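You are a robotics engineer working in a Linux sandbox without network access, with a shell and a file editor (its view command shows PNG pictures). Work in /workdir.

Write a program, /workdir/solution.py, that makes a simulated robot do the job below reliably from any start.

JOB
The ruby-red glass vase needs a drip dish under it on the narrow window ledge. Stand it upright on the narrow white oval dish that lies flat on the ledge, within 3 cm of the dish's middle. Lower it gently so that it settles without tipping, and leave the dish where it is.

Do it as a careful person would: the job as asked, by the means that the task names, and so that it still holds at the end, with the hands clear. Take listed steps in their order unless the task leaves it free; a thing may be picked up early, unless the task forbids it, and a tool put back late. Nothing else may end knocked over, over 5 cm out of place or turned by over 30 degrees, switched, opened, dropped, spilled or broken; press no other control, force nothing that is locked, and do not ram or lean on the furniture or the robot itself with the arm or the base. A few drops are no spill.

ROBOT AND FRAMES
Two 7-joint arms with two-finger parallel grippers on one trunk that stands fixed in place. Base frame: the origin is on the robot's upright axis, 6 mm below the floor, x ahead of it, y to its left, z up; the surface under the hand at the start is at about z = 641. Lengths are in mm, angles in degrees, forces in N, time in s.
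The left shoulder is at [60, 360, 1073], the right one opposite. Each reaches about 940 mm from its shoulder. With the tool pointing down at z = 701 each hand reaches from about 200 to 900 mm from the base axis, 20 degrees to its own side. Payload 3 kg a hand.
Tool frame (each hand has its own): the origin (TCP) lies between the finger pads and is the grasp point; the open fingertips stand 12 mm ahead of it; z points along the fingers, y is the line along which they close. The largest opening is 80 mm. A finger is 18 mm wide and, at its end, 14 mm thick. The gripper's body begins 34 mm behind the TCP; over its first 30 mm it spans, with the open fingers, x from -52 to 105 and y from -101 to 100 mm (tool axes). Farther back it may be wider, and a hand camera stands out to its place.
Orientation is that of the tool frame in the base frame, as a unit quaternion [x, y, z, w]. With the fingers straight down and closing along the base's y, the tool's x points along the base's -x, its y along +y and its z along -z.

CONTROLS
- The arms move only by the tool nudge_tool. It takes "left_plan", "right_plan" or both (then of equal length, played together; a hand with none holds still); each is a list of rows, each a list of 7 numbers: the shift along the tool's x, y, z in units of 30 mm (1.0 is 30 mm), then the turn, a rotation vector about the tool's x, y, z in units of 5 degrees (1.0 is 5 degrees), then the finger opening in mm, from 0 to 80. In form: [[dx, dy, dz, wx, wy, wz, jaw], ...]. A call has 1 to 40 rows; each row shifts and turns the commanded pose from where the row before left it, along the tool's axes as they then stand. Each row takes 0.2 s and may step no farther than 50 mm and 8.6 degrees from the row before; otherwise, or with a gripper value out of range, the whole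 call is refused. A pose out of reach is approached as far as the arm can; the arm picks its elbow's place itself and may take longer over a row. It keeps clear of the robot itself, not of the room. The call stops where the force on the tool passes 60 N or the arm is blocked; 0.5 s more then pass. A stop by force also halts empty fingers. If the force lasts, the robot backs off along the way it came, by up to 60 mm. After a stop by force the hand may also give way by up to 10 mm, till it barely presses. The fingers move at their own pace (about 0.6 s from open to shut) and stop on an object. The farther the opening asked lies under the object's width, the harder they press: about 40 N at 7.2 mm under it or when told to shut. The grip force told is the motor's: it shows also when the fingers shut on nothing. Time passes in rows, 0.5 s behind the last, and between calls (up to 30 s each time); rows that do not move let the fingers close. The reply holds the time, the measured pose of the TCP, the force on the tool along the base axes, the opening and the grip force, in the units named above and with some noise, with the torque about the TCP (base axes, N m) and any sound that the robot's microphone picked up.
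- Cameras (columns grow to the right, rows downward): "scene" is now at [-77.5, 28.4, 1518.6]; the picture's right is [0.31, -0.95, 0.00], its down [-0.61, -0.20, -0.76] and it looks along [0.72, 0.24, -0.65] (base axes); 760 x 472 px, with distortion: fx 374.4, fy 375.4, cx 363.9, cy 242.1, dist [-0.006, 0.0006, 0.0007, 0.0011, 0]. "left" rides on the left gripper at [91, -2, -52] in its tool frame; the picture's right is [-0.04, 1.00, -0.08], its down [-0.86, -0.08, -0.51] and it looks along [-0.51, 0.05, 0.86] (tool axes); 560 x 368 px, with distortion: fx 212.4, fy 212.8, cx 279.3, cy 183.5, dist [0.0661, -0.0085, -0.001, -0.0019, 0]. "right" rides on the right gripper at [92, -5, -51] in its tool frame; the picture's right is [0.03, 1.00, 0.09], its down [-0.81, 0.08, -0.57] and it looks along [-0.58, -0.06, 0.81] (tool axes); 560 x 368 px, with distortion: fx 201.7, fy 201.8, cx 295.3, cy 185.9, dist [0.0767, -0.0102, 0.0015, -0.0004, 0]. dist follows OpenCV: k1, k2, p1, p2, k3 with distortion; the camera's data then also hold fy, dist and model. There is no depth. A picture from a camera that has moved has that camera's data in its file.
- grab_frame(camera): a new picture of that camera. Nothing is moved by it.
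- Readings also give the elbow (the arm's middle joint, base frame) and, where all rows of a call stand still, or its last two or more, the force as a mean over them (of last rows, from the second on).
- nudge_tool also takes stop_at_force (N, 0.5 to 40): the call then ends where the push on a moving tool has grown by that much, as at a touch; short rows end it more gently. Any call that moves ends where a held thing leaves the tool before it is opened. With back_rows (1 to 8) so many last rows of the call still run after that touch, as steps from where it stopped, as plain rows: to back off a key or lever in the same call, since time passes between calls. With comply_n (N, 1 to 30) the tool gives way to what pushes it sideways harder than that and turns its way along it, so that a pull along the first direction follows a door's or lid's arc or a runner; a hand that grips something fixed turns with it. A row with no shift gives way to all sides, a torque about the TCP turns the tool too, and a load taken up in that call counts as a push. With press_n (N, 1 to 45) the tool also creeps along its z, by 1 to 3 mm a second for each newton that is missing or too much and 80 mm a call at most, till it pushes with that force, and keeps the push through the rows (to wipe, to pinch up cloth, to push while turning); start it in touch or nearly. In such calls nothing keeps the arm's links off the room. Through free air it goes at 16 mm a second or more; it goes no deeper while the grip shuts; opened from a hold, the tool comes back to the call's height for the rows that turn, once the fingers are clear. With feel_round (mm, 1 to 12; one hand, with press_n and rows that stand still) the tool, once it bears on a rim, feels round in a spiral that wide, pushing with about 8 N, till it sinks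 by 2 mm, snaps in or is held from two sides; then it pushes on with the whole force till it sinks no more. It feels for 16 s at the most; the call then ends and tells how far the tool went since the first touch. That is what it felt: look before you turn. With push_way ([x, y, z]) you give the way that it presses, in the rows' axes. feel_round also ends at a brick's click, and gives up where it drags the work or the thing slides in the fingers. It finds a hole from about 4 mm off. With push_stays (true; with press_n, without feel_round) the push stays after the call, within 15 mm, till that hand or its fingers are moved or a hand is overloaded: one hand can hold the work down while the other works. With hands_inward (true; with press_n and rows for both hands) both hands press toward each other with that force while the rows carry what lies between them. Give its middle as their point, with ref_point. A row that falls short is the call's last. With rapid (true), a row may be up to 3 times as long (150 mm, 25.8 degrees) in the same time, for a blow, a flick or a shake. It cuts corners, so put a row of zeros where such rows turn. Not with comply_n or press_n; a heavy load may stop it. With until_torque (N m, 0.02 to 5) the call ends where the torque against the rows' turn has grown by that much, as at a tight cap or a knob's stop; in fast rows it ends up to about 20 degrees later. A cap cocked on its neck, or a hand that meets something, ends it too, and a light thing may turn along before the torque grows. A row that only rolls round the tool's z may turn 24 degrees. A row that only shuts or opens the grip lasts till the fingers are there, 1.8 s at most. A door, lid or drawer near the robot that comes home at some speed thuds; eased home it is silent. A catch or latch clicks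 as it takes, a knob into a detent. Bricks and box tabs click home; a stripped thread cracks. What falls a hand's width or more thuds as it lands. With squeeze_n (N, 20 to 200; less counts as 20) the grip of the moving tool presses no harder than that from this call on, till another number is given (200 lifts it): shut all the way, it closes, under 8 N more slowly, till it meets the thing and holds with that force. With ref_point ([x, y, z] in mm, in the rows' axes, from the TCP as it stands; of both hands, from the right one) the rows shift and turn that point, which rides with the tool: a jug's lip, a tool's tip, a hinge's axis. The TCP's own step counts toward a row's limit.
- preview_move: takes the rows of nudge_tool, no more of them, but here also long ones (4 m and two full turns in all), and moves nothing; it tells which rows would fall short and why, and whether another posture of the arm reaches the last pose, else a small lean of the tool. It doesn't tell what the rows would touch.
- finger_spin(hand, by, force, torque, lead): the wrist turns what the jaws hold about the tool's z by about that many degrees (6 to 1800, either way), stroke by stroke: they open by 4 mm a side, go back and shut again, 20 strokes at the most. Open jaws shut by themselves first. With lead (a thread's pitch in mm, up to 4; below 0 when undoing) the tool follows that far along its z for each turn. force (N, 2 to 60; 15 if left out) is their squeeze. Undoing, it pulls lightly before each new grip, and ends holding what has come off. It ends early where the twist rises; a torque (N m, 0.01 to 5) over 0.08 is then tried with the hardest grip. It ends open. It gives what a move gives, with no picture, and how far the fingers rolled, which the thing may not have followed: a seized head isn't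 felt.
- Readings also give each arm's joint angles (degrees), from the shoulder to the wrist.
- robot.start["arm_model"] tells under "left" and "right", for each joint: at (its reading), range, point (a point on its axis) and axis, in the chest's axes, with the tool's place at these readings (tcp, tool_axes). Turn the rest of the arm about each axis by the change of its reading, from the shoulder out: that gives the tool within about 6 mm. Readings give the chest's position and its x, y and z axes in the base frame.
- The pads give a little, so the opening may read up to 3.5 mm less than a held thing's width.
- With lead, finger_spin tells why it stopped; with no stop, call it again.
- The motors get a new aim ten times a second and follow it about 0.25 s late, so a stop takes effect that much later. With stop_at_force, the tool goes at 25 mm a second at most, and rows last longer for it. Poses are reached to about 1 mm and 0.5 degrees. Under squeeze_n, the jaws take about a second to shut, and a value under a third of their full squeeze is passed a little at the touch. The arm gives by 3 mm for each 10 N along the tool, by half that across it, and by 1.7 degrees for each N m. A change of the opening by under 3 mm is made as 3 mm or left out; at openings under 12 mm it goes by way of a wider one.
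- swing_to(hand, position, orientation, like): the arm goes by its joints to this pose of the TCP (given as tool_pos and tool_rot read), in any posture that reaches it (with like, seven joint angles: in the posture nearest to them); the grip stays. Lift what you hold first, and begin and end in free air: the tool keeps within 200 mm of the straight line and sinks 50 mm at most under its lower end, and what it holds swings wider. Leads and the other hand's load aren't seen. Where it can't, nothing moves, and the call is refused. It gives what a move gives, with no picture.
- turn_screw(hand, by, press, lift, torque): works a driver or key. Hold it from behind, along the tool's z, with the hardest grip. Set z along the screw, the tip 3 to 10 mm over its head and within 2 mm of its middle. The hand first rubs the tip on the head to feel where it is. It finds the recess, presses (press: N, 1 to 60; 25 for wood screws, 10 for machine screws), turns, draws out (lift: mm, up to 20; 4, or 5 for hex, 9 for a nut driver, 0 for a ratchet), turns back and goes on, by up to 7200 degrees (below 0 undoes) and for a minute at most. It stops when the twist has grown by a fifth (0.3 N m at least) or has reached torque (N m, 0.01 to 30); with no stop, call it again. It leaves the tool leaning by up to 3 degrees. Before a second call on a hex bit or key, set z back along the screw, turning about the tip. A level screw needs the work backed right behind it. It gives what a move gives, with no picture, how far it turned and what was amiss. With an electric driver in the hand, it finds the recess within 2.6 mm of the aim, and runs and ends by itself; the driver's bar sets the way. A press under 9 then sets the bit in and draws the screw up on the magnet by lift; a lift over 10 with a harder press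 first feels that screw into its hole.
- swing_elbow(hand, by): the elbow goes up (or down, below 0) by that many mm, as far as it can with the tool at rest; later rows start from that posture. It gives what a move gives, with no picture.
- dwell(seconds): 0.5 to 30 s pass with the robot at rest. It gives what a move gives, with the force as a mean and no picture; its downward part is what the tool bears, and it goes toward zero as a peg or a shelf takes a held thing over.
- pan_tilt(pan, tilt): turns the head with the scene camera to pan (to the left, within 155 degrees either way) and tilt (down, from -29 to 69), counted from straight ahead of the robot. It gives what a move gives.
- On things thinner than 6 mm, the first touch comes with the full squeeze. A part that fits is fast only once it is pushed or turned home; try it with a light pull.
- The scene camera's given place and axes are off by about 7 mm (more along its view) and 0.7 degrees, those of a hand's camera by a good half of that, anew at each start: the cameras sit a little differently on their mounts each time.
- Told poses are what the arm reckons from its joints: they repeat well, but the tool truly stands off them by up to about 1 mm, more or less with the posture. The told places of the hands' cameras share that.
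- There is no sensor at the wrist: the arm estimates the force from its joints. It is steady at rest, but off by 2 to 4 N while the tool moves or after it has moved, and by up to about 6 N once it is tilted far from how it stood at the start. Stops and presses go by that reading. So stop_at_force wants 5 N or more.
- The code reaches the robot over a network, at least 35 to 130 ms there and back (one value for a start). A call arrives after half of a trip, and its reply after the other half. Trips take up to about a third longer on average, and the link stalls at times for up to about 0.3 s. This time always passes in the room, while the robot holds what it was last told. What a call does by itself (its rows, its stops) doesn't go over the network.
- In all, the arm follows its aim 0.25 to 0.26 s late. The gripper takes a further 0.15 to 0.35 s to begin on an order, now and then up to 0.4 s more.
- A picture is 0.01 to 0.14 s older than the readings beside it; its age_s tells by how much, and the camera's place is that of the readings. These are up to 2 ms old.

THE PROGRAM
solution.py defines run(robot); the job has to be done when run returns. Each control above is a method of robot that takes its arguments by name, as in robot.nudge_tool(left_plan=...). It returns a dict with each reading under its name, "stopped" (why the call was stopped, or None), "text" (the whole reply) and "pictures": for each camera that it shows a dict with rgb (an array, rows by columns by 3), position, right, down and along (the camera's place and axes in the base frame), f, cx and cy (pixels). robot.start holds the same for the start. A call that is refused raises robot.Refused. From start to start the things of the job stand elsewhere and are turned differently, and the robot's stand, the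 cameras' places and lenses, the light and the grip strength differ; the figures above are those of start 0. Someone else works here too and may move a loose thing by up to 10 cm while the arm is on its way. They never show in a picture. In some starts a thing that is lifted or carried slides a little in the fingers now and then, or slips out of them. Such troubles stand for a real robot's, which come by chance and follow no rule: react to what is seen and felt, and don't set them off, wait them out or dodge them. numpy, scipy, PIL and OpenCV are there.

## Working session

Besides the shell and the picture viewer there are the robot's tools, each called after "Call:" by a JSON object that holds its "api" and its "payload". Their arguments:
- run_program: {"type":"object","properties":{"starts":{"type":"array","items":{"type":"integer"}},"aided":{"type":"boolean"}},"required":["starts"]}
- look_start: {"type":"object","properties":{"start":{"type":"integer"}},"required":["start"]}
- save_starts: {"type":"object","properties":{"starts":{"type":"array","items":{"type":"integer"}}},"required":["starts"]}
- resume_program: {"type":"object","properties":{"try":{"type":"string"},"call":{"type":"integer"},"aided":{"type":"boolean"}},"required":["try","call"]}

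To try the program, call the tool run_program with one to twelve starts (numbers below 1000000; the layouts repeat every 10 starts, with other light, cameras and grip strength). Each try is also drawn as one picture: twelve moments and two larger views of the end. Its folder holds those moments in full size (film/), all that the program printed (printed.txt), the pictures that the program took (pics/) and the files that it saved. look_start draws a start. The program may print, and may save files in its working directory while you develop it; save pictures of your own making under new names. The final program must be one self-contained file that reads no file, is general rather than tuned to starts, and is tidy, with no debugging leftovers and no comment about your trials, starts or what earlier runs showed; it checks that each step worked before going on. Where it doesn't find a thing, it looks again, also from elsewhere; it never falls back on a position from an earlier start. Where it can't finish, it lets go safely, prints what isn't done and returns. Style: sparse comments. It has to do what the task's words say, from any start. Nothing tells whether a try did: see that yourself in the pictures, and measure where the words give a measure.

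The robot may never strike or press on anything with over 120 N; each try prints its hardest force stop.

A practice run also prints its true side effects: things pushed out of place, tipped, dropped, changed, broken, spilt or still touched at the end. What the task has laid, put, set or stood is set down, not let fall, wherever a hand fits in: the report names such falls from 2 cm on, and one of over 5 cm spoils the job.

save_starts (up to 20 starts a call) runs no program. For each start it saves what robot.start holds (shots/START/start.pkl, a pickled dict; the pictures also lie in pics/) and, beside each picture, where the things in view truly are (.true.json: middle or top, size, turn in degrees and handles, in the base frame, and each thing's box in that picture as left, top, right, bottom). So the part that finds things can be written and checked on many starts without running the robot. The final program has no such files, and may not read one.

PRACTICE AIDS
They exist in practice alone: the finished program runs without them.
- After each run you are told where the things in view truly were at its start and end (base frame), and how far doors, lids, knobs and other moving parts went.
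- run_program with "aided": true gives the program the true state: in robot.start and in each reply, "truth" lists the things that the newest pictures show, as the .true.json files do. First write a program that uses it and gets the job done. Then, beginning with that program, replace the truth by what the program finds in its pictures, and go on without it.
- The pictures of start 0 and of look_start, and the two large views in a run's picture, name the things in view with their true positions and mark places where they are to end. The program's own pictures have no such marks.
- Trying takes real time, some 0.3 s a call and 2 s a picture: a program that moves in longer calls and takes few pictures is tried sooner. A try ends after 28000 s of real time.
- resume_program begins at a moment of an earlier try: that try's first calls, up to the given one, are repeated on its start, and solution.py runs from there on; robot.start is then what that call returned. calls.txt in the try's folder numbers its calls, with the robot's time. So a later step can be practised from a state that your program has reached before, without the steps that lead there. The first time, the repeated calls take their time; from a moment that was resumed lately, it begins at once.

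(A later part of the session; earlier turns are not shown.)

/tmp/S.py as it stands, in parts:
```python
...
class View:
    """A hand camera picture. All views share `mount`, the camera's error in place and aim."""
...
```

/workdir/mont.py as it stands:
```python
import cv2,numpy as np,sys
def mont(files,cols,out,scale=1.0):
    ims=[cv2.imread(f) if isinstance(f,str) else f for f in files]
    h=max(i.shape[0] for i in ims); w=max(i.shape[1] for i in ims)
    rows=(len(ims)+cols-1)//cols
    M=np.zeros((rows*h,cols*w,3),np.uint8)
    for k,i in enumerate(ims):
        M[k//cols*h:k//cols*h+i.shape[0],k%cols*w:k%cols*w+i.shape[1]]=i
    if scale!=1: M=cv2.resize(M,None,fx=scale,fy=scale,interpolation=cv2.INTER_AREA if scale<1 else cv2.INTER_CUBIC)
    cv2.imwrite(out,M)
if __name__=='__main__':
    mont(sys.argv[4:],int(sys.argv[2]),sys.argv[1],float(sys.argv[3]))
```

```bash
cd /workdir && sed -n 520,1010p solution.py
```

```text
                + balls([55, 88], [0], [-56], 27)
                + balls([0], [0], range(-115, -270, -25), 48), float)
FOREARM = ((0, 0, 55), (0, 75, 52), (70, 65, 50), (140, 40, 55), (180, 20, 58),
           *((up, 0, 62) for up in range(220, 390, 40)))  # up from the wrist, aside, radius


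def grip(lean, heading=0.0):
    """The tool's pose in the vase's frame, with the pads on the neck and the palm off the lip."""
    return Pose((NECK_HEIGHT + 0.2 * lean) * UP, attitude(lean, heading)).backed(3)


class Arm:
    """Foresees the left arm's posture."""

    def __init__(self, start):
        model = start["arm_model"]["left"]
        chest = Pose(np.array(start["chest position"]), np.array(start["chest axes"]).T)
        self.rest, self.limits = np.array(model["at"]), np.array(model["range"]).T
        self.points, self.axes = chest.place(model["point"]), np.array(model["axis"]) @ chest.axes.T
        self.tool = chest @ Pose(np.array(model["tcp"]), np.array(model["tool_axes"]).T)

    def posture(self, angles):
        carried, points, axes = Pose(np.zeros(3), np.eye(3)), [], []
        for point, axis, turn in zip(self.points, self.axes, turned(self.axes * (angles - self.rest)[:, None])):
            points.append(carried.place(point))
            axes.append(carried.axes @ axis)
            carried = carried @ Pose(point - turn @ point, turn)
        return np.array(points), np.array(axes), carried @ self.tool

    def reach(self, angles, goal):
        for _ in range(60):
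            points, axes, tool = self.posture(angles)
            miss = np.append((goal.at - tool.at) / 300, np.radians(turn_of(goal.axes @ tool.axes.T)))
            if np.linalg.norm(miss) < 0.003:
                return angles
            rates = np.vstack([np.cross(axes, tool.at - points).T / 300, axes.T])
            step = miss * min(1, 0.12 / np.linalg.norm(miss))
            change = rates.T @ np.linalg.solve(rates @ rates.T + 1e-4 * np.eye(6), step)
            angles = np.clip(angles + np.degrees(change), *self.limits)
        return None

    def balls(self, angles):
        points, axes, tool = self.posture(angles)
        forearm = [(*points[5] + up * axes[4] - aside * axes[5], radius) for up, aside, radius in FOREARM]
        return np.vstack([np.column_stack([tool.place(HAND[:, :3]), HAND[:, 3]]), forearm, (*points[3], 90)])


# ---------------------------------------------------------------- the job

LOOKOUTS = ((390, 230, -15), (390, 60, 15), (390, -120, -5), (390, -270, 0),
            (330, 300, 5), (330, 130, -20), (410, -40, 20), (330, -200, 20))  # x, y, heading
TRAVEL_HEIGHT = 315
STANDOFFS = (175, 110, 55, 0)
LOW_CARRY, HIGH_CARRY = 14, 28
AMPLE_ROOM = 28.0
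TOPPLED = 45
ATTEMPTS, IMPASSES = 12, 3


class Setback(Exception):
    """A step didn't work out, so the job begins anew from how things now stand."""


class Impasse(Setback):
    """A setback that beginning anew is unlikely to mend."""


@dataclass
class Sighting:
    body: Body
    views: list


class Track:
    """A thing as last seen, and each place where it stood with the views that showed it there."""

    def __init__(self, name, parts, layer):
        self.name, self.sightings = name, []
        self.body = Body(parts, layer, None, pivot=np.vstack(parts)[:, 2].mean())

    @property
    def pose(self):
        return self.body.pose

    def note(self, view, body, within):
        self.body = body
        same = next((s for s in self.sightings if s.body.pose.distance_to(body.pose) < within), None)
        if same is None:
            same = Sighting(body, [])
            self.sightings.append(same)
        same.views = sorted(same.views + [view], key=lambda v: v.camera.distance_to(body.pose))[:10]
        return same

    def confirmed(self):
        return [s for s in self.sightings if len(s.views) > 1 and s.body.pose.upright]


class Job:
    def __init__(self, robot):
        self.robot, self.reading, self.arm = robot, robot.start, Arm(robot.start)
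        self.mount, self.pad_views = np.zeros(6), []
        self.ledge = Ledge(LEDGE_HEIGHT, doubt=8)
        self.vase, self.dish = Track("vase", vase_parts(), "ruby"), Track("dish", dish_parts(), "grey")
        self.dish_inspected = False
        self.jaw, self.lean = 80, None
        self.hold = None  # the vase in the tool's frame, while it is held
        self.refuge = None  # the tool's last pose over a spot where the vase can stand

    # Moving

    def tool(self, hand="left"):
        return Pose(np.array(self.reading[f"{hand}_tool_pos"], float),
                    Rotation.from_quat(self.reading[f"{hand}_tool_rot"]).as_matrix())

    def grips_neck(self):
        gap, force = self.reading["left_finger_gap"], self.reading["left_gripper_force"]
        return abs(gap - NECK_WIDTH * self.vase.body.scale) < 6 and force > 4

    def push(self, goal, step=30.0, turn=6.0, hand="left", **options):
        """Goes straight toward the goal; tells why it was stopped, if it was."""
        poses = [self.tool(hand)] + self.tool(hand).steps_to(goal, step, turn)
        changes = [before.inverse() @ after for before, after in zip(poses, poses[1:])]
        rows = [np.r_[change.at / 30, turn_of(change.axes) / 5, self.jaw].tolist() for change in changes]
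        for first in range(0, len(rows), 40):
            self.reading = self.robot.nudge_tool(**{f"{hand}_plan": rows[first:first + 40]}, **options)
            stopped = self.reading["stopped"]
            if self.hold and not self.grips_neck():
                self.tighten()
            if stopped:
                return stopped
        return None

    def move(self, goal, hand="left", **options):
        stopped = self.push(goal, hand=hand, **options)
        if stopped or self.tool(hand).distance_to(goal) > 12 or self.tool(hand).angle_to(goal) > 4:
            raise Setback(stopped or f"the {hand} hand fell short")

    def set_jaw(self, opening):
        self.jaw = float(opening)
        self.reading = self.robot.nudge_tool(left_plan=[[0, 0, 0, 0, 0, 0, self.jaw]] * 2)

    def tighten(self):
        """Shuts a slack grip again: open fingers would let a vase that rests on the dish's rim topple."""
        for _ in range(3):
            self.set_jaw(self.jaw)
            if self.grips_neck():
                return
        self.hold = None
        raise Setback("the vase slipped out of the fingers")

    def raised(self, pose):
        return pose.shifted(max(self.ledge.height + TRAVEL_HEIGHT - pose.at[2], 0) * UP)

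    def travel(self, goal):
        """Goes over the ornaments, and round by the room where the recess is too tight."""
        route, corner = [self.raised(self.tool()), self.raised(goal)], self.ledge.corner
        if corner and self.room_at(route[0].steps_to(route[1], 40, 10)) < 10:
            route[1:1] = [pose.shifted(-max(corner.local(pose.at)[0] + 150, 0) * corner.axes[:, 0]) for pose in route]
        for pose in route + [goal]:
            if self.tool().distance_to(pose) > 5 or self.tool().angle_to(pose) > 2:
                self.move(pose)

    # Planning

    def postures(self, poses):
        """The joint angles at each pose in turn; none at all if one is out of reach."""
        postures = [np.array(self.reading["left_joint angles"])]
        for pose in poses:
            postures.append(self.arm.reach(postures[-1], pose))
            if postures[-1] is None:
                return []
        return postures[1:]

    def room_at(self, poses):
        rooms = [self.ledge.clearance(self.arm.balls(angles)) for angles in self.postures(poses)]
        return min(*rooms, AMPLE_ROOM) if rooms else -np.inf

    def best_grip(self, vase, lean):
        """The roomiest tool pose at a vase with that pose, and its merit."""
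        frame = Pose(vase.at, vase.tipping() @ self.ledge.corner.axes)
        easy = self.ledge.corner @ grip(8)
        best, best_merit = None, -np.inf
        for tool in sorted((frame @ grip(lean, heading) for heading in range(-180, 180, 9)), key=easy.angle_to):
            effort = 0.12 * easy.angle_to(tool)
            if easy.angle_to(tool) > 125 or AMPLE_ROOM - effort < best_merit:
                break
            room = self.room_at([tool.backed(by) for by in STANDOFFS])
            if room > 0 and room - effort > best_merit:
                best, best_merit = tool, room - effort
        return best, best_merit

    def plan_grip(self):
        """Chooses one lean of the hand that suits both the taking and the setting down."""
        best, best_merit = None, -np.inf
        for lean in (8, 14, 20, 27, 35, 48):
            tool, taking = self.best_grip(self.vase.pose, lean)
            setting = self.best_grip(self.seat(), lean)[1]
            merit = min(taking, setting) + 0.3 * max(taking, setting) - 0.2 * lean
            if merit > best_merit:
                best, best_merit, self.lean = tool, merit, lean
        if best is None:
            raise Impasse("there is no room for the hand")
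        return best

    def plan_righting(self):
        """Tool poses from a grip on the lying vase to where it hangs upright over a spot to stand on."""
        corner = self.ledge.corner
        x, y, _ = corner.local(self.vase.pose.place(70 * UP))
        spot = corner.place([max(x, 15), y, 0])
        if self.beyond_rim(spot) < VASE_RADIUS + 5:
            spot = self.seat().at
        paths = []
        for lean in (48, 65, 80):
            tool = self.best_grip(self.vase.pose, lean)[0]
            if tool is None:
                continue
            lying = (tool @ grip(lean).inverse()).shifted(20 * UP)
            for yaw in range(-90, 91, 15):
                upright = Pose(spot + 20 * UP, turned(yaw * UP) @ lying.tipping().T @ lying.axes)
                paths.append([tool] + [pose @ grip(lean) for pose in [lying] + lying.steps_to(upright, 30, 15)])
        paths = [path for path in paths if self.room_at(path + [path[-1].backed(STANDOFFS[1])]) > 5]
        if not paths:
            raise Impasse("the vase lies where the hand can't stand it up")
        return min(paths, key=lambda path: np.ptp(self.postures(path), axis=0).sum())

    def seat(self):
        return level(self.dish.body.place(DISH_FLOOR * UP))

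    def beyond_rim(self, foot):
        rim = self.dish.body.placed_parts()[0][:, :2].astype(np.float32)
        return -cv2.pointPolygonTest(rim, (float(foot[0]), float(foot[1])), True)

    def carrying(self, spot, above, like):
        """The tool pose, headed like the given one, that holds the vase upright so far above the ledge."""
        vase = like @ self.hold
        return Pose(np.append(spot[:2], self.ledge.height + above), vase.tipping().T @ vase.axes) @ self.hold.inverse()

    # Looking

    def look(self):
        picture = self.robot.grab_frame(camera="left")["pictures"]["left"]
        return View(picture, self.tool(), self.reading["left_finger_gap"], self.mount)

    def look_from(self, x, y, heading):
        self.travel(Pose(np.array([x, y, self.ledge.height + TRAVEL_HEIGHT]), attitude(3, heading)))
        return self.look()

    def see_vase(self, view, follow=False):
        """With `follow` the last pose is tried first: a lying vase overfills a picture from close by."""
        known, doubt = self.vase.body, self.ledge.doubt
        vase = (follow and refit_vase(view, known, play(3, 3, 2, 2))) or find_vase(view, self.ledge, known)
        if vase is None:
            return False
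        off_dish = self.beyond_rim(vase.pose.at) if self.dish.pose else np.inf
        if vase.pose.tilt < (12 if off_dish > VASE_RADIUS + 5 else 2.5 + doubt):
            above = 0 if off_dish > 15 else DISH_RIM if off_dish > -30 else DISH_FLOOR
            foot = np.append(vase.pose.at[:2], self.ledge.height + above)
            vase = refit_vase(view, vase.posed(level(foot)), play(10, doubt)) or vase
        self.vase.note(view, vase, 4 + 2 * doubt)
        return True

    def see_dish(self, view):
        known, doubt = self.dish.body, self.ledge.doubt
        dish = (known.pose and fit_dish(view, known, self.ledge, 0.35)) or find_dish(view, self.ledge, known)
        if dish is None:
            return False
        sighting = self.dish.note(view, dish, 4 + 2 * doubt)
        self.dish.body, = fit([(dish, play(10, doubt, yaw=6), sighting.views)], (3,))
        return True

    def search(self, track, see, expected=None):
        """Looks from here and on from the lookouts, till the thing shows as expected or two viewpoints agree."""
        seen = []
        for view in chain([self.look()], (self.look_from(*spot) for spot in LOOKOUTS)):
            if see(view):
                others = [pose for camera, pose in seen if camera.distance_to(view.camera) > 50]
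                if any(pose and pose.distance_to(track.pose) < 10 for pose in others + [expected]):
                    return
                seen.append((view.camera, track.pose))
        raise Impasse(f"the {track.name} can't be found")

    def adjust(self):
        """Fits the camera's mount, the ledge's height and the things to all views from before the first grasp."""
        if self.refuge:
            return
        seen = [(track, sighting) for track in (self.dish, self.vase) for sighting in track.confirmed()]
        subjects = [(s.body, play(10, 10, yaw=5 * (track is self.dish), percent=1), s.views) for track, s in seen]
        bodies = fit(subjects + [pads_subject(view) for view in self.pad_views], (7, 4, 2.5), calibrate=True)
        for (track, sighting), body in zip(seen, bodies):
            sighting.body = body
            if self.ledge.doubt or track.pose.distance_to(body.pose) < 6:
                track.body = body
        self.ledge.height, self.ledge.doubt = bodies[0].pose.at[2], 0.0

    def check_hold(self, view):
        """The neck is first kept between the pads, lest the red core's edge be taken for the outline."""
        held = replace(self.vase.body, pose=view.tool @ self.hold, pivot=NECK_HEIGHT)
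        vase = refit_vase(view, held, play(0, 8, 4))
        if vase is None:
            raise Setback("the vase doesn't show between the fingers")
        vase, = fit([(vase, play(1, 4, 2), [view])], (2.5,))
        self.hold = view.tool.inverse() @ vase.pose
        return vase.pose

    def check_dish(self, view):
        seen, hit = support(view, self.dish.body)
        if not self.see_dish(view) and seen > 0.25 and hit < 0.4:
            self.dish_inspected = False
            raise Setback("the dish isn't where it was")

    def check_result(self):
        self.search(self.dish, self.see_dish, expected=self.dish.pose)
        self.search(self.vase, self.see_vase, expected=self.seat())
        if not self.vase.pose.upright or self.vase.pose.distance_to(self.seat()) > 20:
            raise Setback("the vase doesn't stand upright in the dish's middle")

    # Steps

    def park_right_hand(self):
        lifted = self.raised(self.tool("right")).shifted([-20, 0, 50])
        for spot in (lifted.at, np.array([350, -600, lifted.at[2]])):
            self.move(Pose(spot, lifted.axes), hand="right")

    def survey(self):
        self.pad_views = [self.look_from(*spot) for spot in LOOKOUTS[:3]]
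        calibrate_on_pads(self.pad_views)
        views = []
        for view in chain(self.pad_views, (self.look_from(*spot) for spot in LOOKOUTS[3:])):
            views.append(view)
            self.see_dish(view)
            self.see_vase(view)
            if len(views) > 3 and self.vase.confirmed() and self.dish.confirmed():
                self.adjust()
                corner = self.ledge.corner = find_corner(views, self.dish.body)
                if corner:
                    self.ledge.ornaments = find_candlestick(views, corner) + find_show_plate(views, corner)
                    return
        raise Impasse("the vase, the dish and the ledge were not all found")

    def inspect_dish(self):
        tool = self.best_grip(self.seat().shifted(70 * UP), 8)[0]
        if tool and self.room_at([tool]) > 10:
            self.travel(tool.backed(100))
            self.see_dish(self.look())
            self.move(tool, step=10, stop_at_force=10)
        self.search(self.dish, self.see_dish, expected=self.dish.pose)
        self.adjust()
        self.back_off()
        self.dish_inspected = True

    def approach(self, tool):
        """Comes down in stages, with a look at the vase before each."""
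        planned = self.vase.pose
        self.travel(tool.backed(STANDOFFS[0]))
        for stage, standoff in enumerate(STANDOFFS[1:] + (0,)):
            if not self.see_vase(self.look(), follow=planned.tilt > TOPPLED):
                raise Setback("the vase is out of sight")
            if stage == 2:
                self.adjust()
            shift = self.vase.pose.place(NECK_HEIGHT * UP) - planned.place(NECK_HEIGHT * UP)
            if np.linalg.norm(shift) > 7 or self.vase.pose.distance_to(planned) > 12:
                raise Setback("the vase isn't where it was")
            self.move(tool.shifted(shift).backed(standoff), step=10 if standoff else 3, stop_at_force=10)

    def pick_up(self):
        self.set_jaw(NECK_WIDTH * self.vase.body.scale - 11)
        if not self.grips_neck():
            raise Setback("the fingers missed the vase's neck")
        self.refuge, self.hold = self.tool(), self.tool().inverse() @ self.vase.pose
        self.move(self.tool().shifted(LOW_CARRY * UP), step=4)

    def stand_up(self):
        path = self.plan_righting()
        self.approach(path[0])
        self.pick_up()
        for tool in path[1:]:
            self.move(tool, step=10, turn=3, stop_at_force=12)
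        self.refuge = self.tool()
        self.let_go()
        self.search(self.vase, self.see_vase)

    def carry(self):
        """Carries the vase low and in legs, short ones across the dish's rim, and looks after each."""
        for _ in range(30):
            view = self.look()
            vase, tool = self.check_hold(view), self.tool()
            self.check_dish(view)
            clearance = self.beyond_rim(vase.at) - VASE_RADIUS
            if clearance > 3:
                self.refuge = tool
                if vase.local(tool.at)[2] > grip(self.lean).at[2] + 8:
                    raise Setback("the vase has slid in the fingers")
            way = (self.seat().at - vase.at) * (1, 1, 0)
            if np.linalg.norm(way) < 3 and vase.tilt < 3:
                return
            setting = self.best_grip(self.seat(), self.lean)[0]
            if setting is None:
                raise Setback("there is no room for the hand at the dish")
            low = clearance > 20 and vase.tilt < 5
            height, leg = (LOW_CARRY, min(clearance - 10, 80)) if low else (HIGH_CARRY, 20)
            if vase.at[2] < self.ledge.height + height - 3:
                self.move(tool.shifted((self.ledge.height + height - vase.at[2]) * UP), step=4)
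            share = leg / max(np.linalg.norm(way), leg)
            goals = [self.carrying(vase.at + share * way, height, tool.toward(setting, turn))
                     for turn in (share, share ** 3, share ** 0.3)]
            goal = max(goals, key=lambda g: min(self.room_at(self.tool().steps_to(g, 30, 8)), 15))
            self.move(goal, step=10, turn=3, stop_at_force=12)
        raise Setback("the vase doesn't come to rest over the dish")

    def set_down(self):
        seat = self.seat()
        for above, step in ((HIGH_CARRY - 4, 2.0), (DISH_FLOOR + 6, 1.5), (DISH_FLOOR - 9, 0.6)):
            touched = self.push(self.carrying(seat.at, above, self.tool()), step=step, stop_at_force=6)
            vase = self.check_hold(self.look())
            if touched:
                break
        if not touched or vase.distance_to(seat) > 8 or vase.tilt > 5:
            raise Setback("the vase hasn't settled in the dish")
        self.hold = None

    def put_back(self):
        spot, vase = (self.refuge @ self.hold).at, self.tool() @ self.hold
        if np.linalg.norm((spot - vase.at)[:2]) > 5 and self.beyond_rim(vase.at) < VASE_RADIUS + 3:
            self.push(self.carrying(vase.at, HIGH_CARRY + 4, self.tool()), step=4)
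            self.push(self.carrying(spot, HIGH_CARRY + 4, self.refuge), step=10, turn=3, stop_at_force=12)
        self.push(self.carrying((self.tool() @ self.hold).at, -10, self.tool()), step=0.8, stop_at_force=6)
        self.hold = None

    def back_off(self):
        rise = self.ledge.height + NECK_HEIGHT + STANDOFFS[1] - self.tool().at[2]
        if rise > 5:
            self.push(self.tool().backed(rise), step=10, stop_at_force=15)

    def let_go(self):
        if self.hold:
            with suppress(Setback):
                self.put_back()
        if self.jaw < 80:
            self.set_jaw(80)
        self.back_off()

    def attempt(self):
        if self.tool("right").at[1] > -550:
            self.park_right_hand()
        if self.ledge.corner:
            self.let_go()
            self.search(self.vase, self.see_vase)
        else:
            self.survey()
        if self.vase.pose.tilt > TOPPLED:
            self.stand_up()
        if not self.dish_inspected:
            self.inspect_dish()
        self.approach(self.plan_grip())
        self.pick_up()
        self.carry()
        self.set_down()
        self.let_go()
        self.check_result()

    def persevere(self):
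        impasses = 0
        for _ in range(ATTEMPTS):
            try:
                self.attempt()
                return True
            except (Setback, self.robot.Refused) as setback:
                print(f"Setback: {setback}.")
                impasses += isinstance(setback, Impasse)
                if impasses == IMPASSES:
                    break
        return False

    def retire(self):
        self.let_go()
        x, y, heading = LOOKOUTS[1]
        self.travel(self.raised(Pose(np.array([x, y, 0.0]), attitude(3, heading))))


def run(robot):
    job = Job(robot)
    done = job.persevere()
    try:
        job.retire()
    except (Setback, robot.Refused) as setback:
        print(f"The hand is not fully drawn back: {setback}.")
    if done:
        print(f"Done: the vase stands upright, {job.vase.pose.distance_to(job.seat()):.0f} mm from the dish's middle.")
    else:
        print("Not done: the vase does not stand in the dish's middle.")
```

View /workdir/runs/012_start115/film.png

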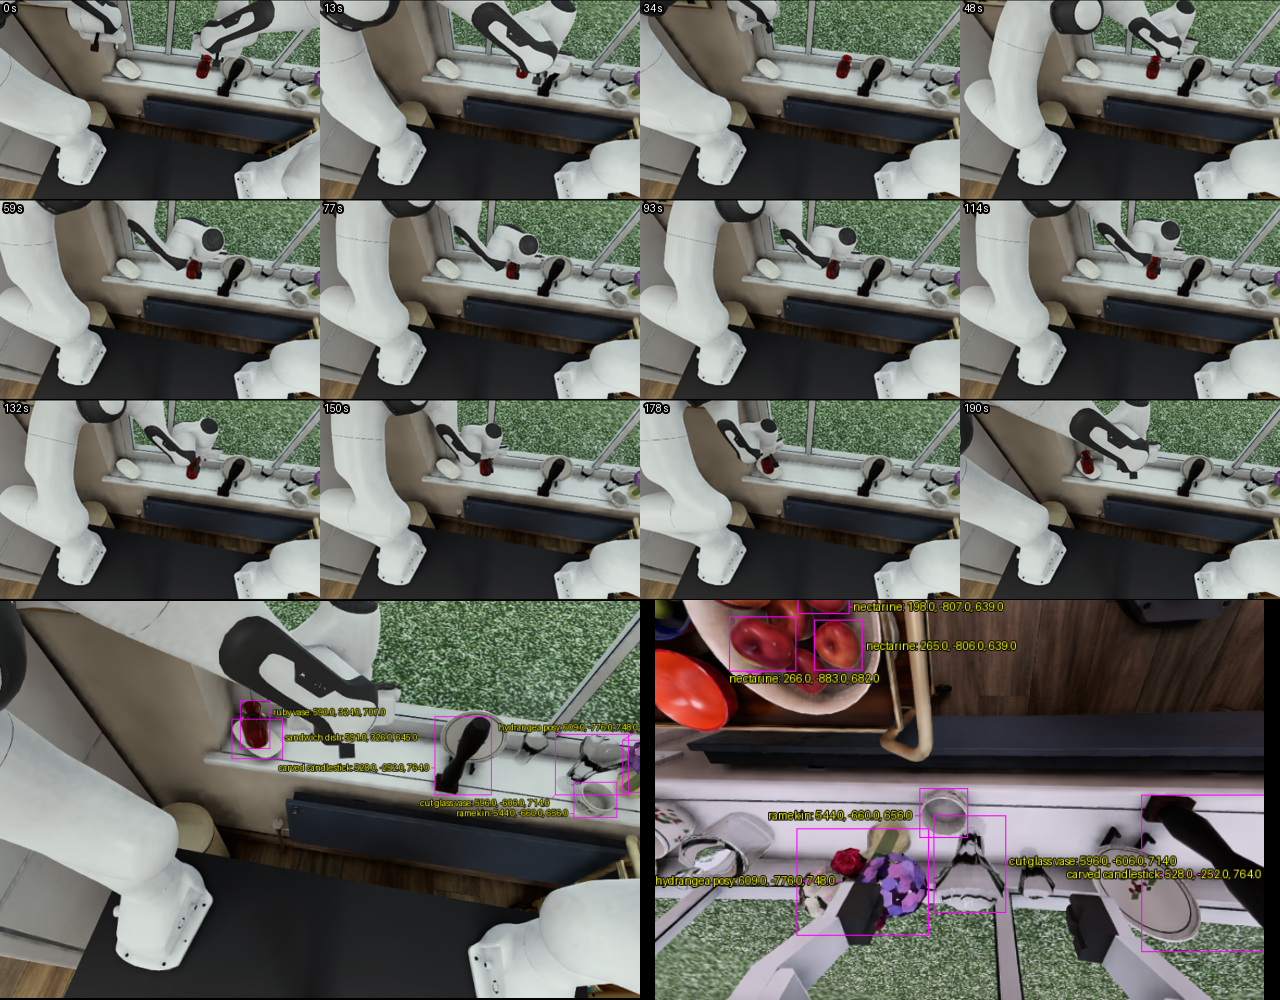

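```bash
cd /workdir && cmp solution.py runs/012_start115/solution.py && echo same; cut -c1-150 runs/012_start115/calls.txt | head -150
```

```text
same
1 1.4 s nudge_tool
2 6.2 s nudge_tool
3 7.0 s nudge_tool
4 8.8 s nudge_tool
5 9.0 s grab_frame
6 10.8 s nudge_tool
7 11.0 s grab_frame
8 12.8 s nudge_tool
9 12.9 s grab_frame
10 16.0 s nudge_tool
11 16.1 s grab_frame
12 22.7 s nudge_tool
13 23.5 s nudge_tool
14 23.6 s grab_frame
15 28.4 s nudge_tool
16 28.5 s grab_frame
17 30.6 s nudge_tool
18 33.8 s nudge_tool
19 37.4 s nudge_tool
20 38.4 s nudge_tool
21 38.5 s grab_frame
22 41.9 s nudge_tool
23 42.0 s grab_frame
24 45.0 s nudge_tool
25 45.1 s grab_frame
26 48.2 s nudge_tool
27 48.3 s grab_frame
28 50.0 s nudge_tool
29 53.4 s nudge_tool
30 53.6 s grab_frame
31 57.8 s nudge_tool
32 58.8 s nudge_tool
33 59.0 s grab_frame
34 62.4 s nudge_tool
35 62.5 s grab_frame
36 65.4 s nudge_tool
37 65.5 s grab_frame
38 70.4 s nudge_tool
39 70.6 s grab_frame
40 77.0 s nudge_tool
41 77.1 s grab_frame
42 78.7 s nudge_tool
43 81.7 s nudge_tool
44 81.8 s grab_frame
45 85.6 s nudge_tool
46 86.7 s nudge_tool
47 86.8 s grab_frame
48 90.2 s nudge_tool
49 90.3 s grab_frame
50 93.2 s nudge_tool
51 93.3 s grab_frame
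52 98.3 s nudge_tool
53 98.4 s grab_frame
54 99.4 s nudge_tool
55 100.8 s nudge_tool
56 102.2 s nudge_tool
57 102.4 s grab_frame
58 108.3 s nudge_tool
59 109.8 s nudge_tool
60 114.5 s nudge_tool
61 114.6 s grab_frame
62 116.2 s nudge_tool
63 119.2 s nudge_tool
64 119.4 s grab_frame
65 123.8 s nudge_tool
66 125.6 s nudge_tool
67 125.7 s grab_frame
68 129.1 s nudge_tool
69 129.2 s grab_frame
70 132.1 s nudge_tool
71 132.2 s grab_frame
72 136.8 s nudge_tool
73 136.9 s grab_frame
74 137.9 s nudge_tool
75 139.4 s nudge_tool
76 140.8 s nudge_tool
77 140.9 s grab_frame
78 145.6 s nudge_tool
79 145.7 s grab_frame
80 150.4 s nudge_tool
81 150.6 s grab_frame
82 154.6 s nudge_tool
83 154.8 s grab_frame
84 156.6 s nudge_tool
85 156.8 s grab_frame
86 158.4 s nudge_tool
87 159.8 s nudge_tool
88 160.0 s grab_frame
89 161.7 s nudge_tool
90 161.8 s grab_frame
91 163.5 s nudge_tool
92 163.6 s grab_frame
93 165.3 s nudge_tool
94 165.4 s grab_frame
95 167.1 s nudge_tool
96 167.2 s grab_frame
97 168.9 s nudge_tool
98 169.0 s grab_frame
99 170.2 s nudge_tool
100 170.3 s grab_frame
101 171.4 s nudge_tool
102 171.5 s grab_frame
103 174.2 s nudge_tool
104 174.3 s grab_frame
105 177.8 s nudge_tool
106 177.9 s grab_frame
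107 179.4 s nudge_tool
108 184.0 s nudge_tool
109 184.1 s grab_frame
110 184.3 s grab_frame
111 185.3 s nudge_tool
112 186.7 s nudge_tool
113 189.5 s nudge_tool
```

```bash
cd /workdir && ls runs/012_start115/pics | head -80; cat lib.py; cat t8.py; cat t16.py; ls src; cat build.sh
```

```text
000_left.json
000_left.png
000_right.json
000_right.png
000_scene.json
000_scene.png
006_left.json
006_left.png
008_left.json
008_left.png
011_left.json
011_left.png
013_left.json
013_left.png
017_left.json
017_left.png
020_left.json
020_left.png
026_left.json
026_left.png
029_left.json
029_left.png
031_left.json
031_left.png
034_left.json
034_left.png
038_left.json
038_left.png
042_left.json
042_left.png
044_left.json
044_left.png
047_left.json
047_left.png
050_left.json
050_left.png
053_left.json
053_left.png
056_left.json
056_left.png
060_left.json
060_left.png
062_left.json
062_left.png
065_left.json
065_left.png
068_left.json
068_left.png
072_left.json
072_left.png
078_left.json
078_left.png
081_left.json
081_left.png
085_left.json
085_left.png
087_left.json
087_left.png
090_left.json
090_left.png
092_left.json
092_left.png
097_left.json
097_left.png
099_left.json
099_left.png
102_left.json
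102_left.png
104_left.json
104_left.png
106_left.json
106_left.png
110_left.json
110_left.png
112_left.json
112_left.png
114_left.json
114_left.png
116_left.json
116_left.png
import glob,pickle,types,sys,time
S=types.ModuleType('S'); sys.modules['S']=S
S.DEBUG=[]
open('/tmp/S.py','w').write(''.join(open(f).read() for f in sorted(glob.glob('/workdir/src/*.py'))))
exec(compile(open('/tmp/S.py').read(),'/tmp/S.py','exec'),S.__dict__)
from S import *
from mont import mont
np.set_printoptions(precision=2,suppress=True,linewidth=220)
def views(run):
    L=pickle.load(open(f'runs/{run}/log.pkl','rb')); m=np.zeros(6); out=[]
    for e in L:
        if e['cam']!='left': continue
        st=e['state']; v=View(e['pic'],Pose(np.array(st['left_tool_pos']),Rotation.from_quat(st['left_tool_rot']).as_matrix()),st['left_finger_gap'],m)
        v.tag=e['tag']; v.T={o['name']:o for o in e['truth'] or []}; v.state=st; out.append(v)
    return out
def bodies(v):
    a,d=v.T['ruby vase'],v.T['sandwich dish']
    za=(a['centre'][2]+sum(a['foot_top_z']))/3-67.6; zd=(d['centre'][2]+sum(d['foot_top_z']))/3-10.1
    return Body(vase_parts(),'ruby',level([*a['centre'][:2],za]),pivot=82.7),Body(dish_parts(),'grey',level([*d['centre'][:2],zd],d['yaw']),pivot=19)
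def draw(v,bs,k=2,gamma=1,pts=None):
    im=cv2.resize((255*(np.asarray(v.picture['rgb'])[...,::-1]/255)**gamma).astype(np.uint8),None,fx=k,fy=k,interpolation=cv2.INTER_CUBIC)
    for b in bs:
        if b is None: continue
        for p in v.project(b.place(outline(v,b)[0])): cv2.circle(im,tuple(((p+.5)*k).astype(int)),1,(0,255,0),-1)
    if pts is not None:
        for p in v.project(pts): cv2.circle(im,tuple(((p+.5)*k).astype(int)),1,(255,120,0),-1)
    return im
from lib import *
class R: pass
def job_of(r):
    VS=views(r); rb=R(); rb.start=pickle.load(open(f'runs/{r}/start.pkl','rb')); J=pickle.load(open(f'runs/{r}/job.pkl','rb'))
    j=Job(rb); j.mount=VS[0].mount; j.mount[:]=J['mount']; j.ledge=Ledge(J['z'],0,Pose(*J['corner']),J['orn']); j.reading=VS[4].state
    j.vase.body,j.dish.body=bodies(VS[1]); return j,VS
if __name__=='__main__':
  for s in map(int,sys.argv[1:]):
    j,VS=job_of(f'005_start{s}'); a=j.vase.body; c=j.ledge.corner; p0=c.local(a.pose.at)
    T={}; [T.update(v.T) for v in VS]
    print(s,p0,len(j.ledge.ornaments),'candle err',(np.array(j.ledge.ornaments[0][:2])-T['carved candlestick']['centre'][:2]))
    for x in (120,95,70,45,20,-5):
        row=[]
        for dy in (0,-25,-50,-75,-100):
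            p=c.place([x,p0[1]+dy,0]); j.vase.body=a.posed(level(p))
            if np.hypot(x-p0[0],dy)>105: row.append('     .      '); continue
            gap=j.ledge.clearance(np.array([(*p+h*UP,38) for h in (45,80)]))
            if gap<0: row.append('     x      '); continue
            try:
                t=j.plan_grip(); hd=round(np.degrees(np.arctan2(*(c.axes.T@t.axes[:,1])[:2]*(-1,1))))
                row.append('L%2d h%3d r%2d'%(j.lean,hd,j.room_at([t.backed(b) for b in STANDOFFS])))
            except Setback: row.append('    NONE    ')
        print('  ',f'{x:4d}',' | '.join(row))
from t8 import *
import re,os
for d in sorted(glob.glob(f'runs/{sys.argv[1]}_*')):
    rb=R(); rb.start=pickle.load(open(f'{d}/start.pkl','rb')); J=pickle.load(open(f'{d}/job.pkl','rb'))
    j=Job(rb); j.ledge=Ledge(J['z'],0,Pose(*J['corner']),J['orn']); H=[];F=[]
    for l in open(f'{d}/log.txt'):
        m=re.search(r' q(\[.*?\])',l)
        if not m: continue
        B=j.arm.balls(np.array(eval(m.group(1)),float)); H.append((round(j.ledge.clearance(B[:len(HAND)])),l.split()[1])); F.append((round(j.ledge.clearance(B[len(HAND):])),l.split()[1]))
    print(d[5:],min(H),min(F))
a_core.py
b_find.py
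c_plan.py
d_job.py
cd /workdir; cat src/*.py > solution.py; [ "$1" = final ] || cat debug_tail.py $2 >> solution.py; python3 -c "import solution"; wc -l solution.py
```

```bash
cd /workdir && python3 - <<'E'
import cv2,glob,numpy as np
fs=sorted(glob.glob('runs/012_start115/pics/*_left.png'))[1:]
print(len(fs))
sel=fs[8:24]
ims=[]
for f in sel:
    im=cv2.imread(f); cv2.putText(im,f[-12:-9],(5,20),0,0.7,(0,255,255),2); ims.append(cv2.resize(im,(448,294)))
cv2.imwrite('/tmp/m115.png',np.vstack([np.hstack(ims[i:i+4]) for i in range(0,16,4)]))
E
```

```text
45
```

View /tmp/m115.png

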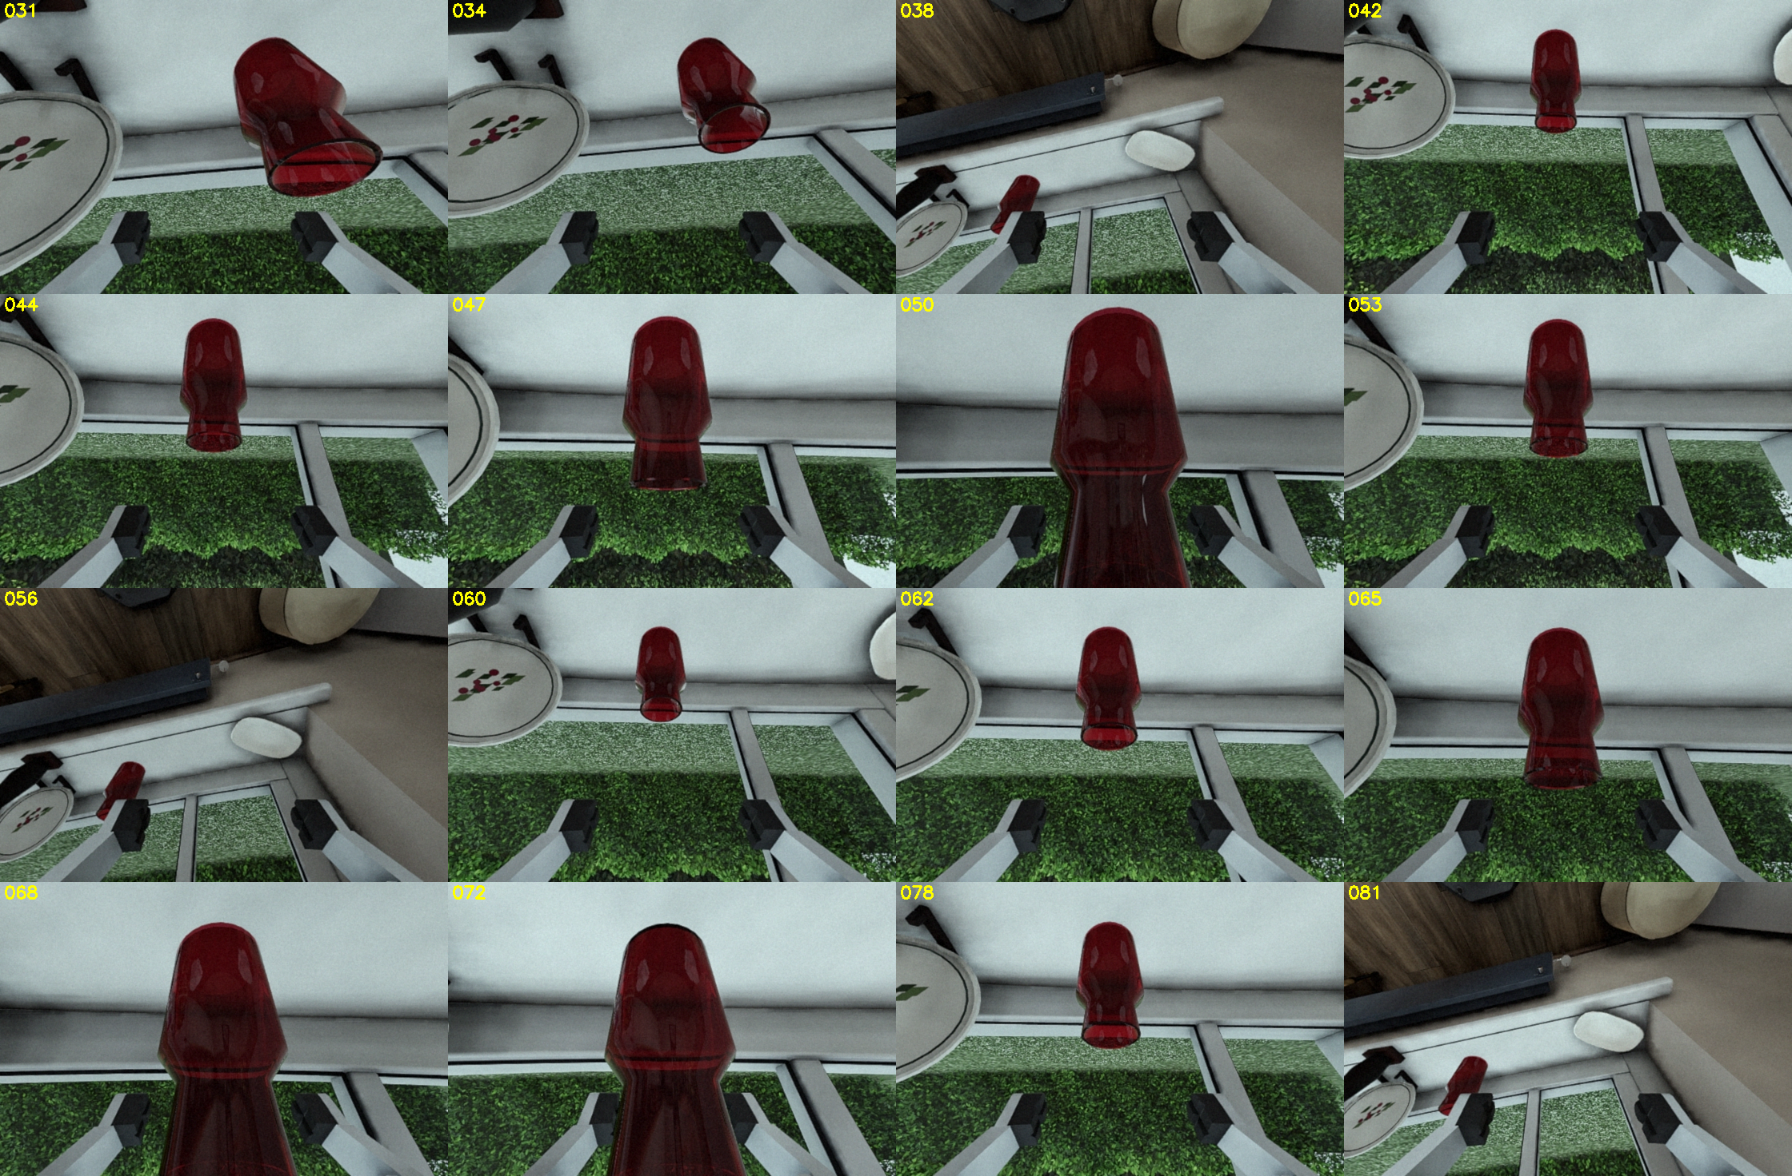

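```bash
cd /workdir && cat runs/012_start115/pics/050_left.json; cat > t30.py <<'E'
from lib import *
import json
from PIL import Image
def load(f,gap=80,m=None):
    c=json.load(open(f[:-4]+'.json')); c['rgb']=np.array(Image.open(f).convert('RGB')); return c
ims=[]
for n in ('047','050','068','072'):
    c=load(f'runs/012_start115/pics/{n}_left.png')
    v=View(c,None,80,np.zeros(6))
    im=c['rgb'][...,::-1].copy()
    cs,_=cv2.findContours((v.blobs>0).astype(np.uint8),cv2.RETR_LIST,cv2.CHAIN_APPROX_NONE); cv2.drawContours(im,cs,-1,(0,255,0),1)
    rgb=np.asarray(c['rgb'],np.float32); print(np.percentile(rgb,92,axis=(0,1)))
    rgb=cv2.GaussianBlur(rgb/np.percentile(rgb,92,axis=(0,1)).astype(np.float32),(0,0),0.6); r,g,b=np.moveaxis(rgb,-1,0)
    q=cv2.GaussianBlur((r-g)/(r+g+0.1),(0,0),0.8)
    ims.append(np.hstack([im,cv2.applyColorMap((q.clip(0,0.6)/0.6*255).astype(np.uint8),cv2.COLORMAP_JET)]))
cv2.imwrite('/tmp/m.png',np.vstack(ims))
E
python3 t30.py
```

```text
{"position": [529.7, -71.1, 740.3], "right": [-0.0635, 0.998, 0.0036], "down": [0.3904, 0.0215, 0.9204], "along": [0.9185, 0.0598, -0.391], "f": 210.0, "cx": 265.1, "cy": 181.8, "fy": 209.6, "dist": [0.0777, -0.0096, 0.0012, 0.0006, 0], "model": "radial", "age_s": 0.049}[193. 211. 211.]
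[171. 187. 187.]
[178. 196. 196.]
[196. 215. 215.]
```

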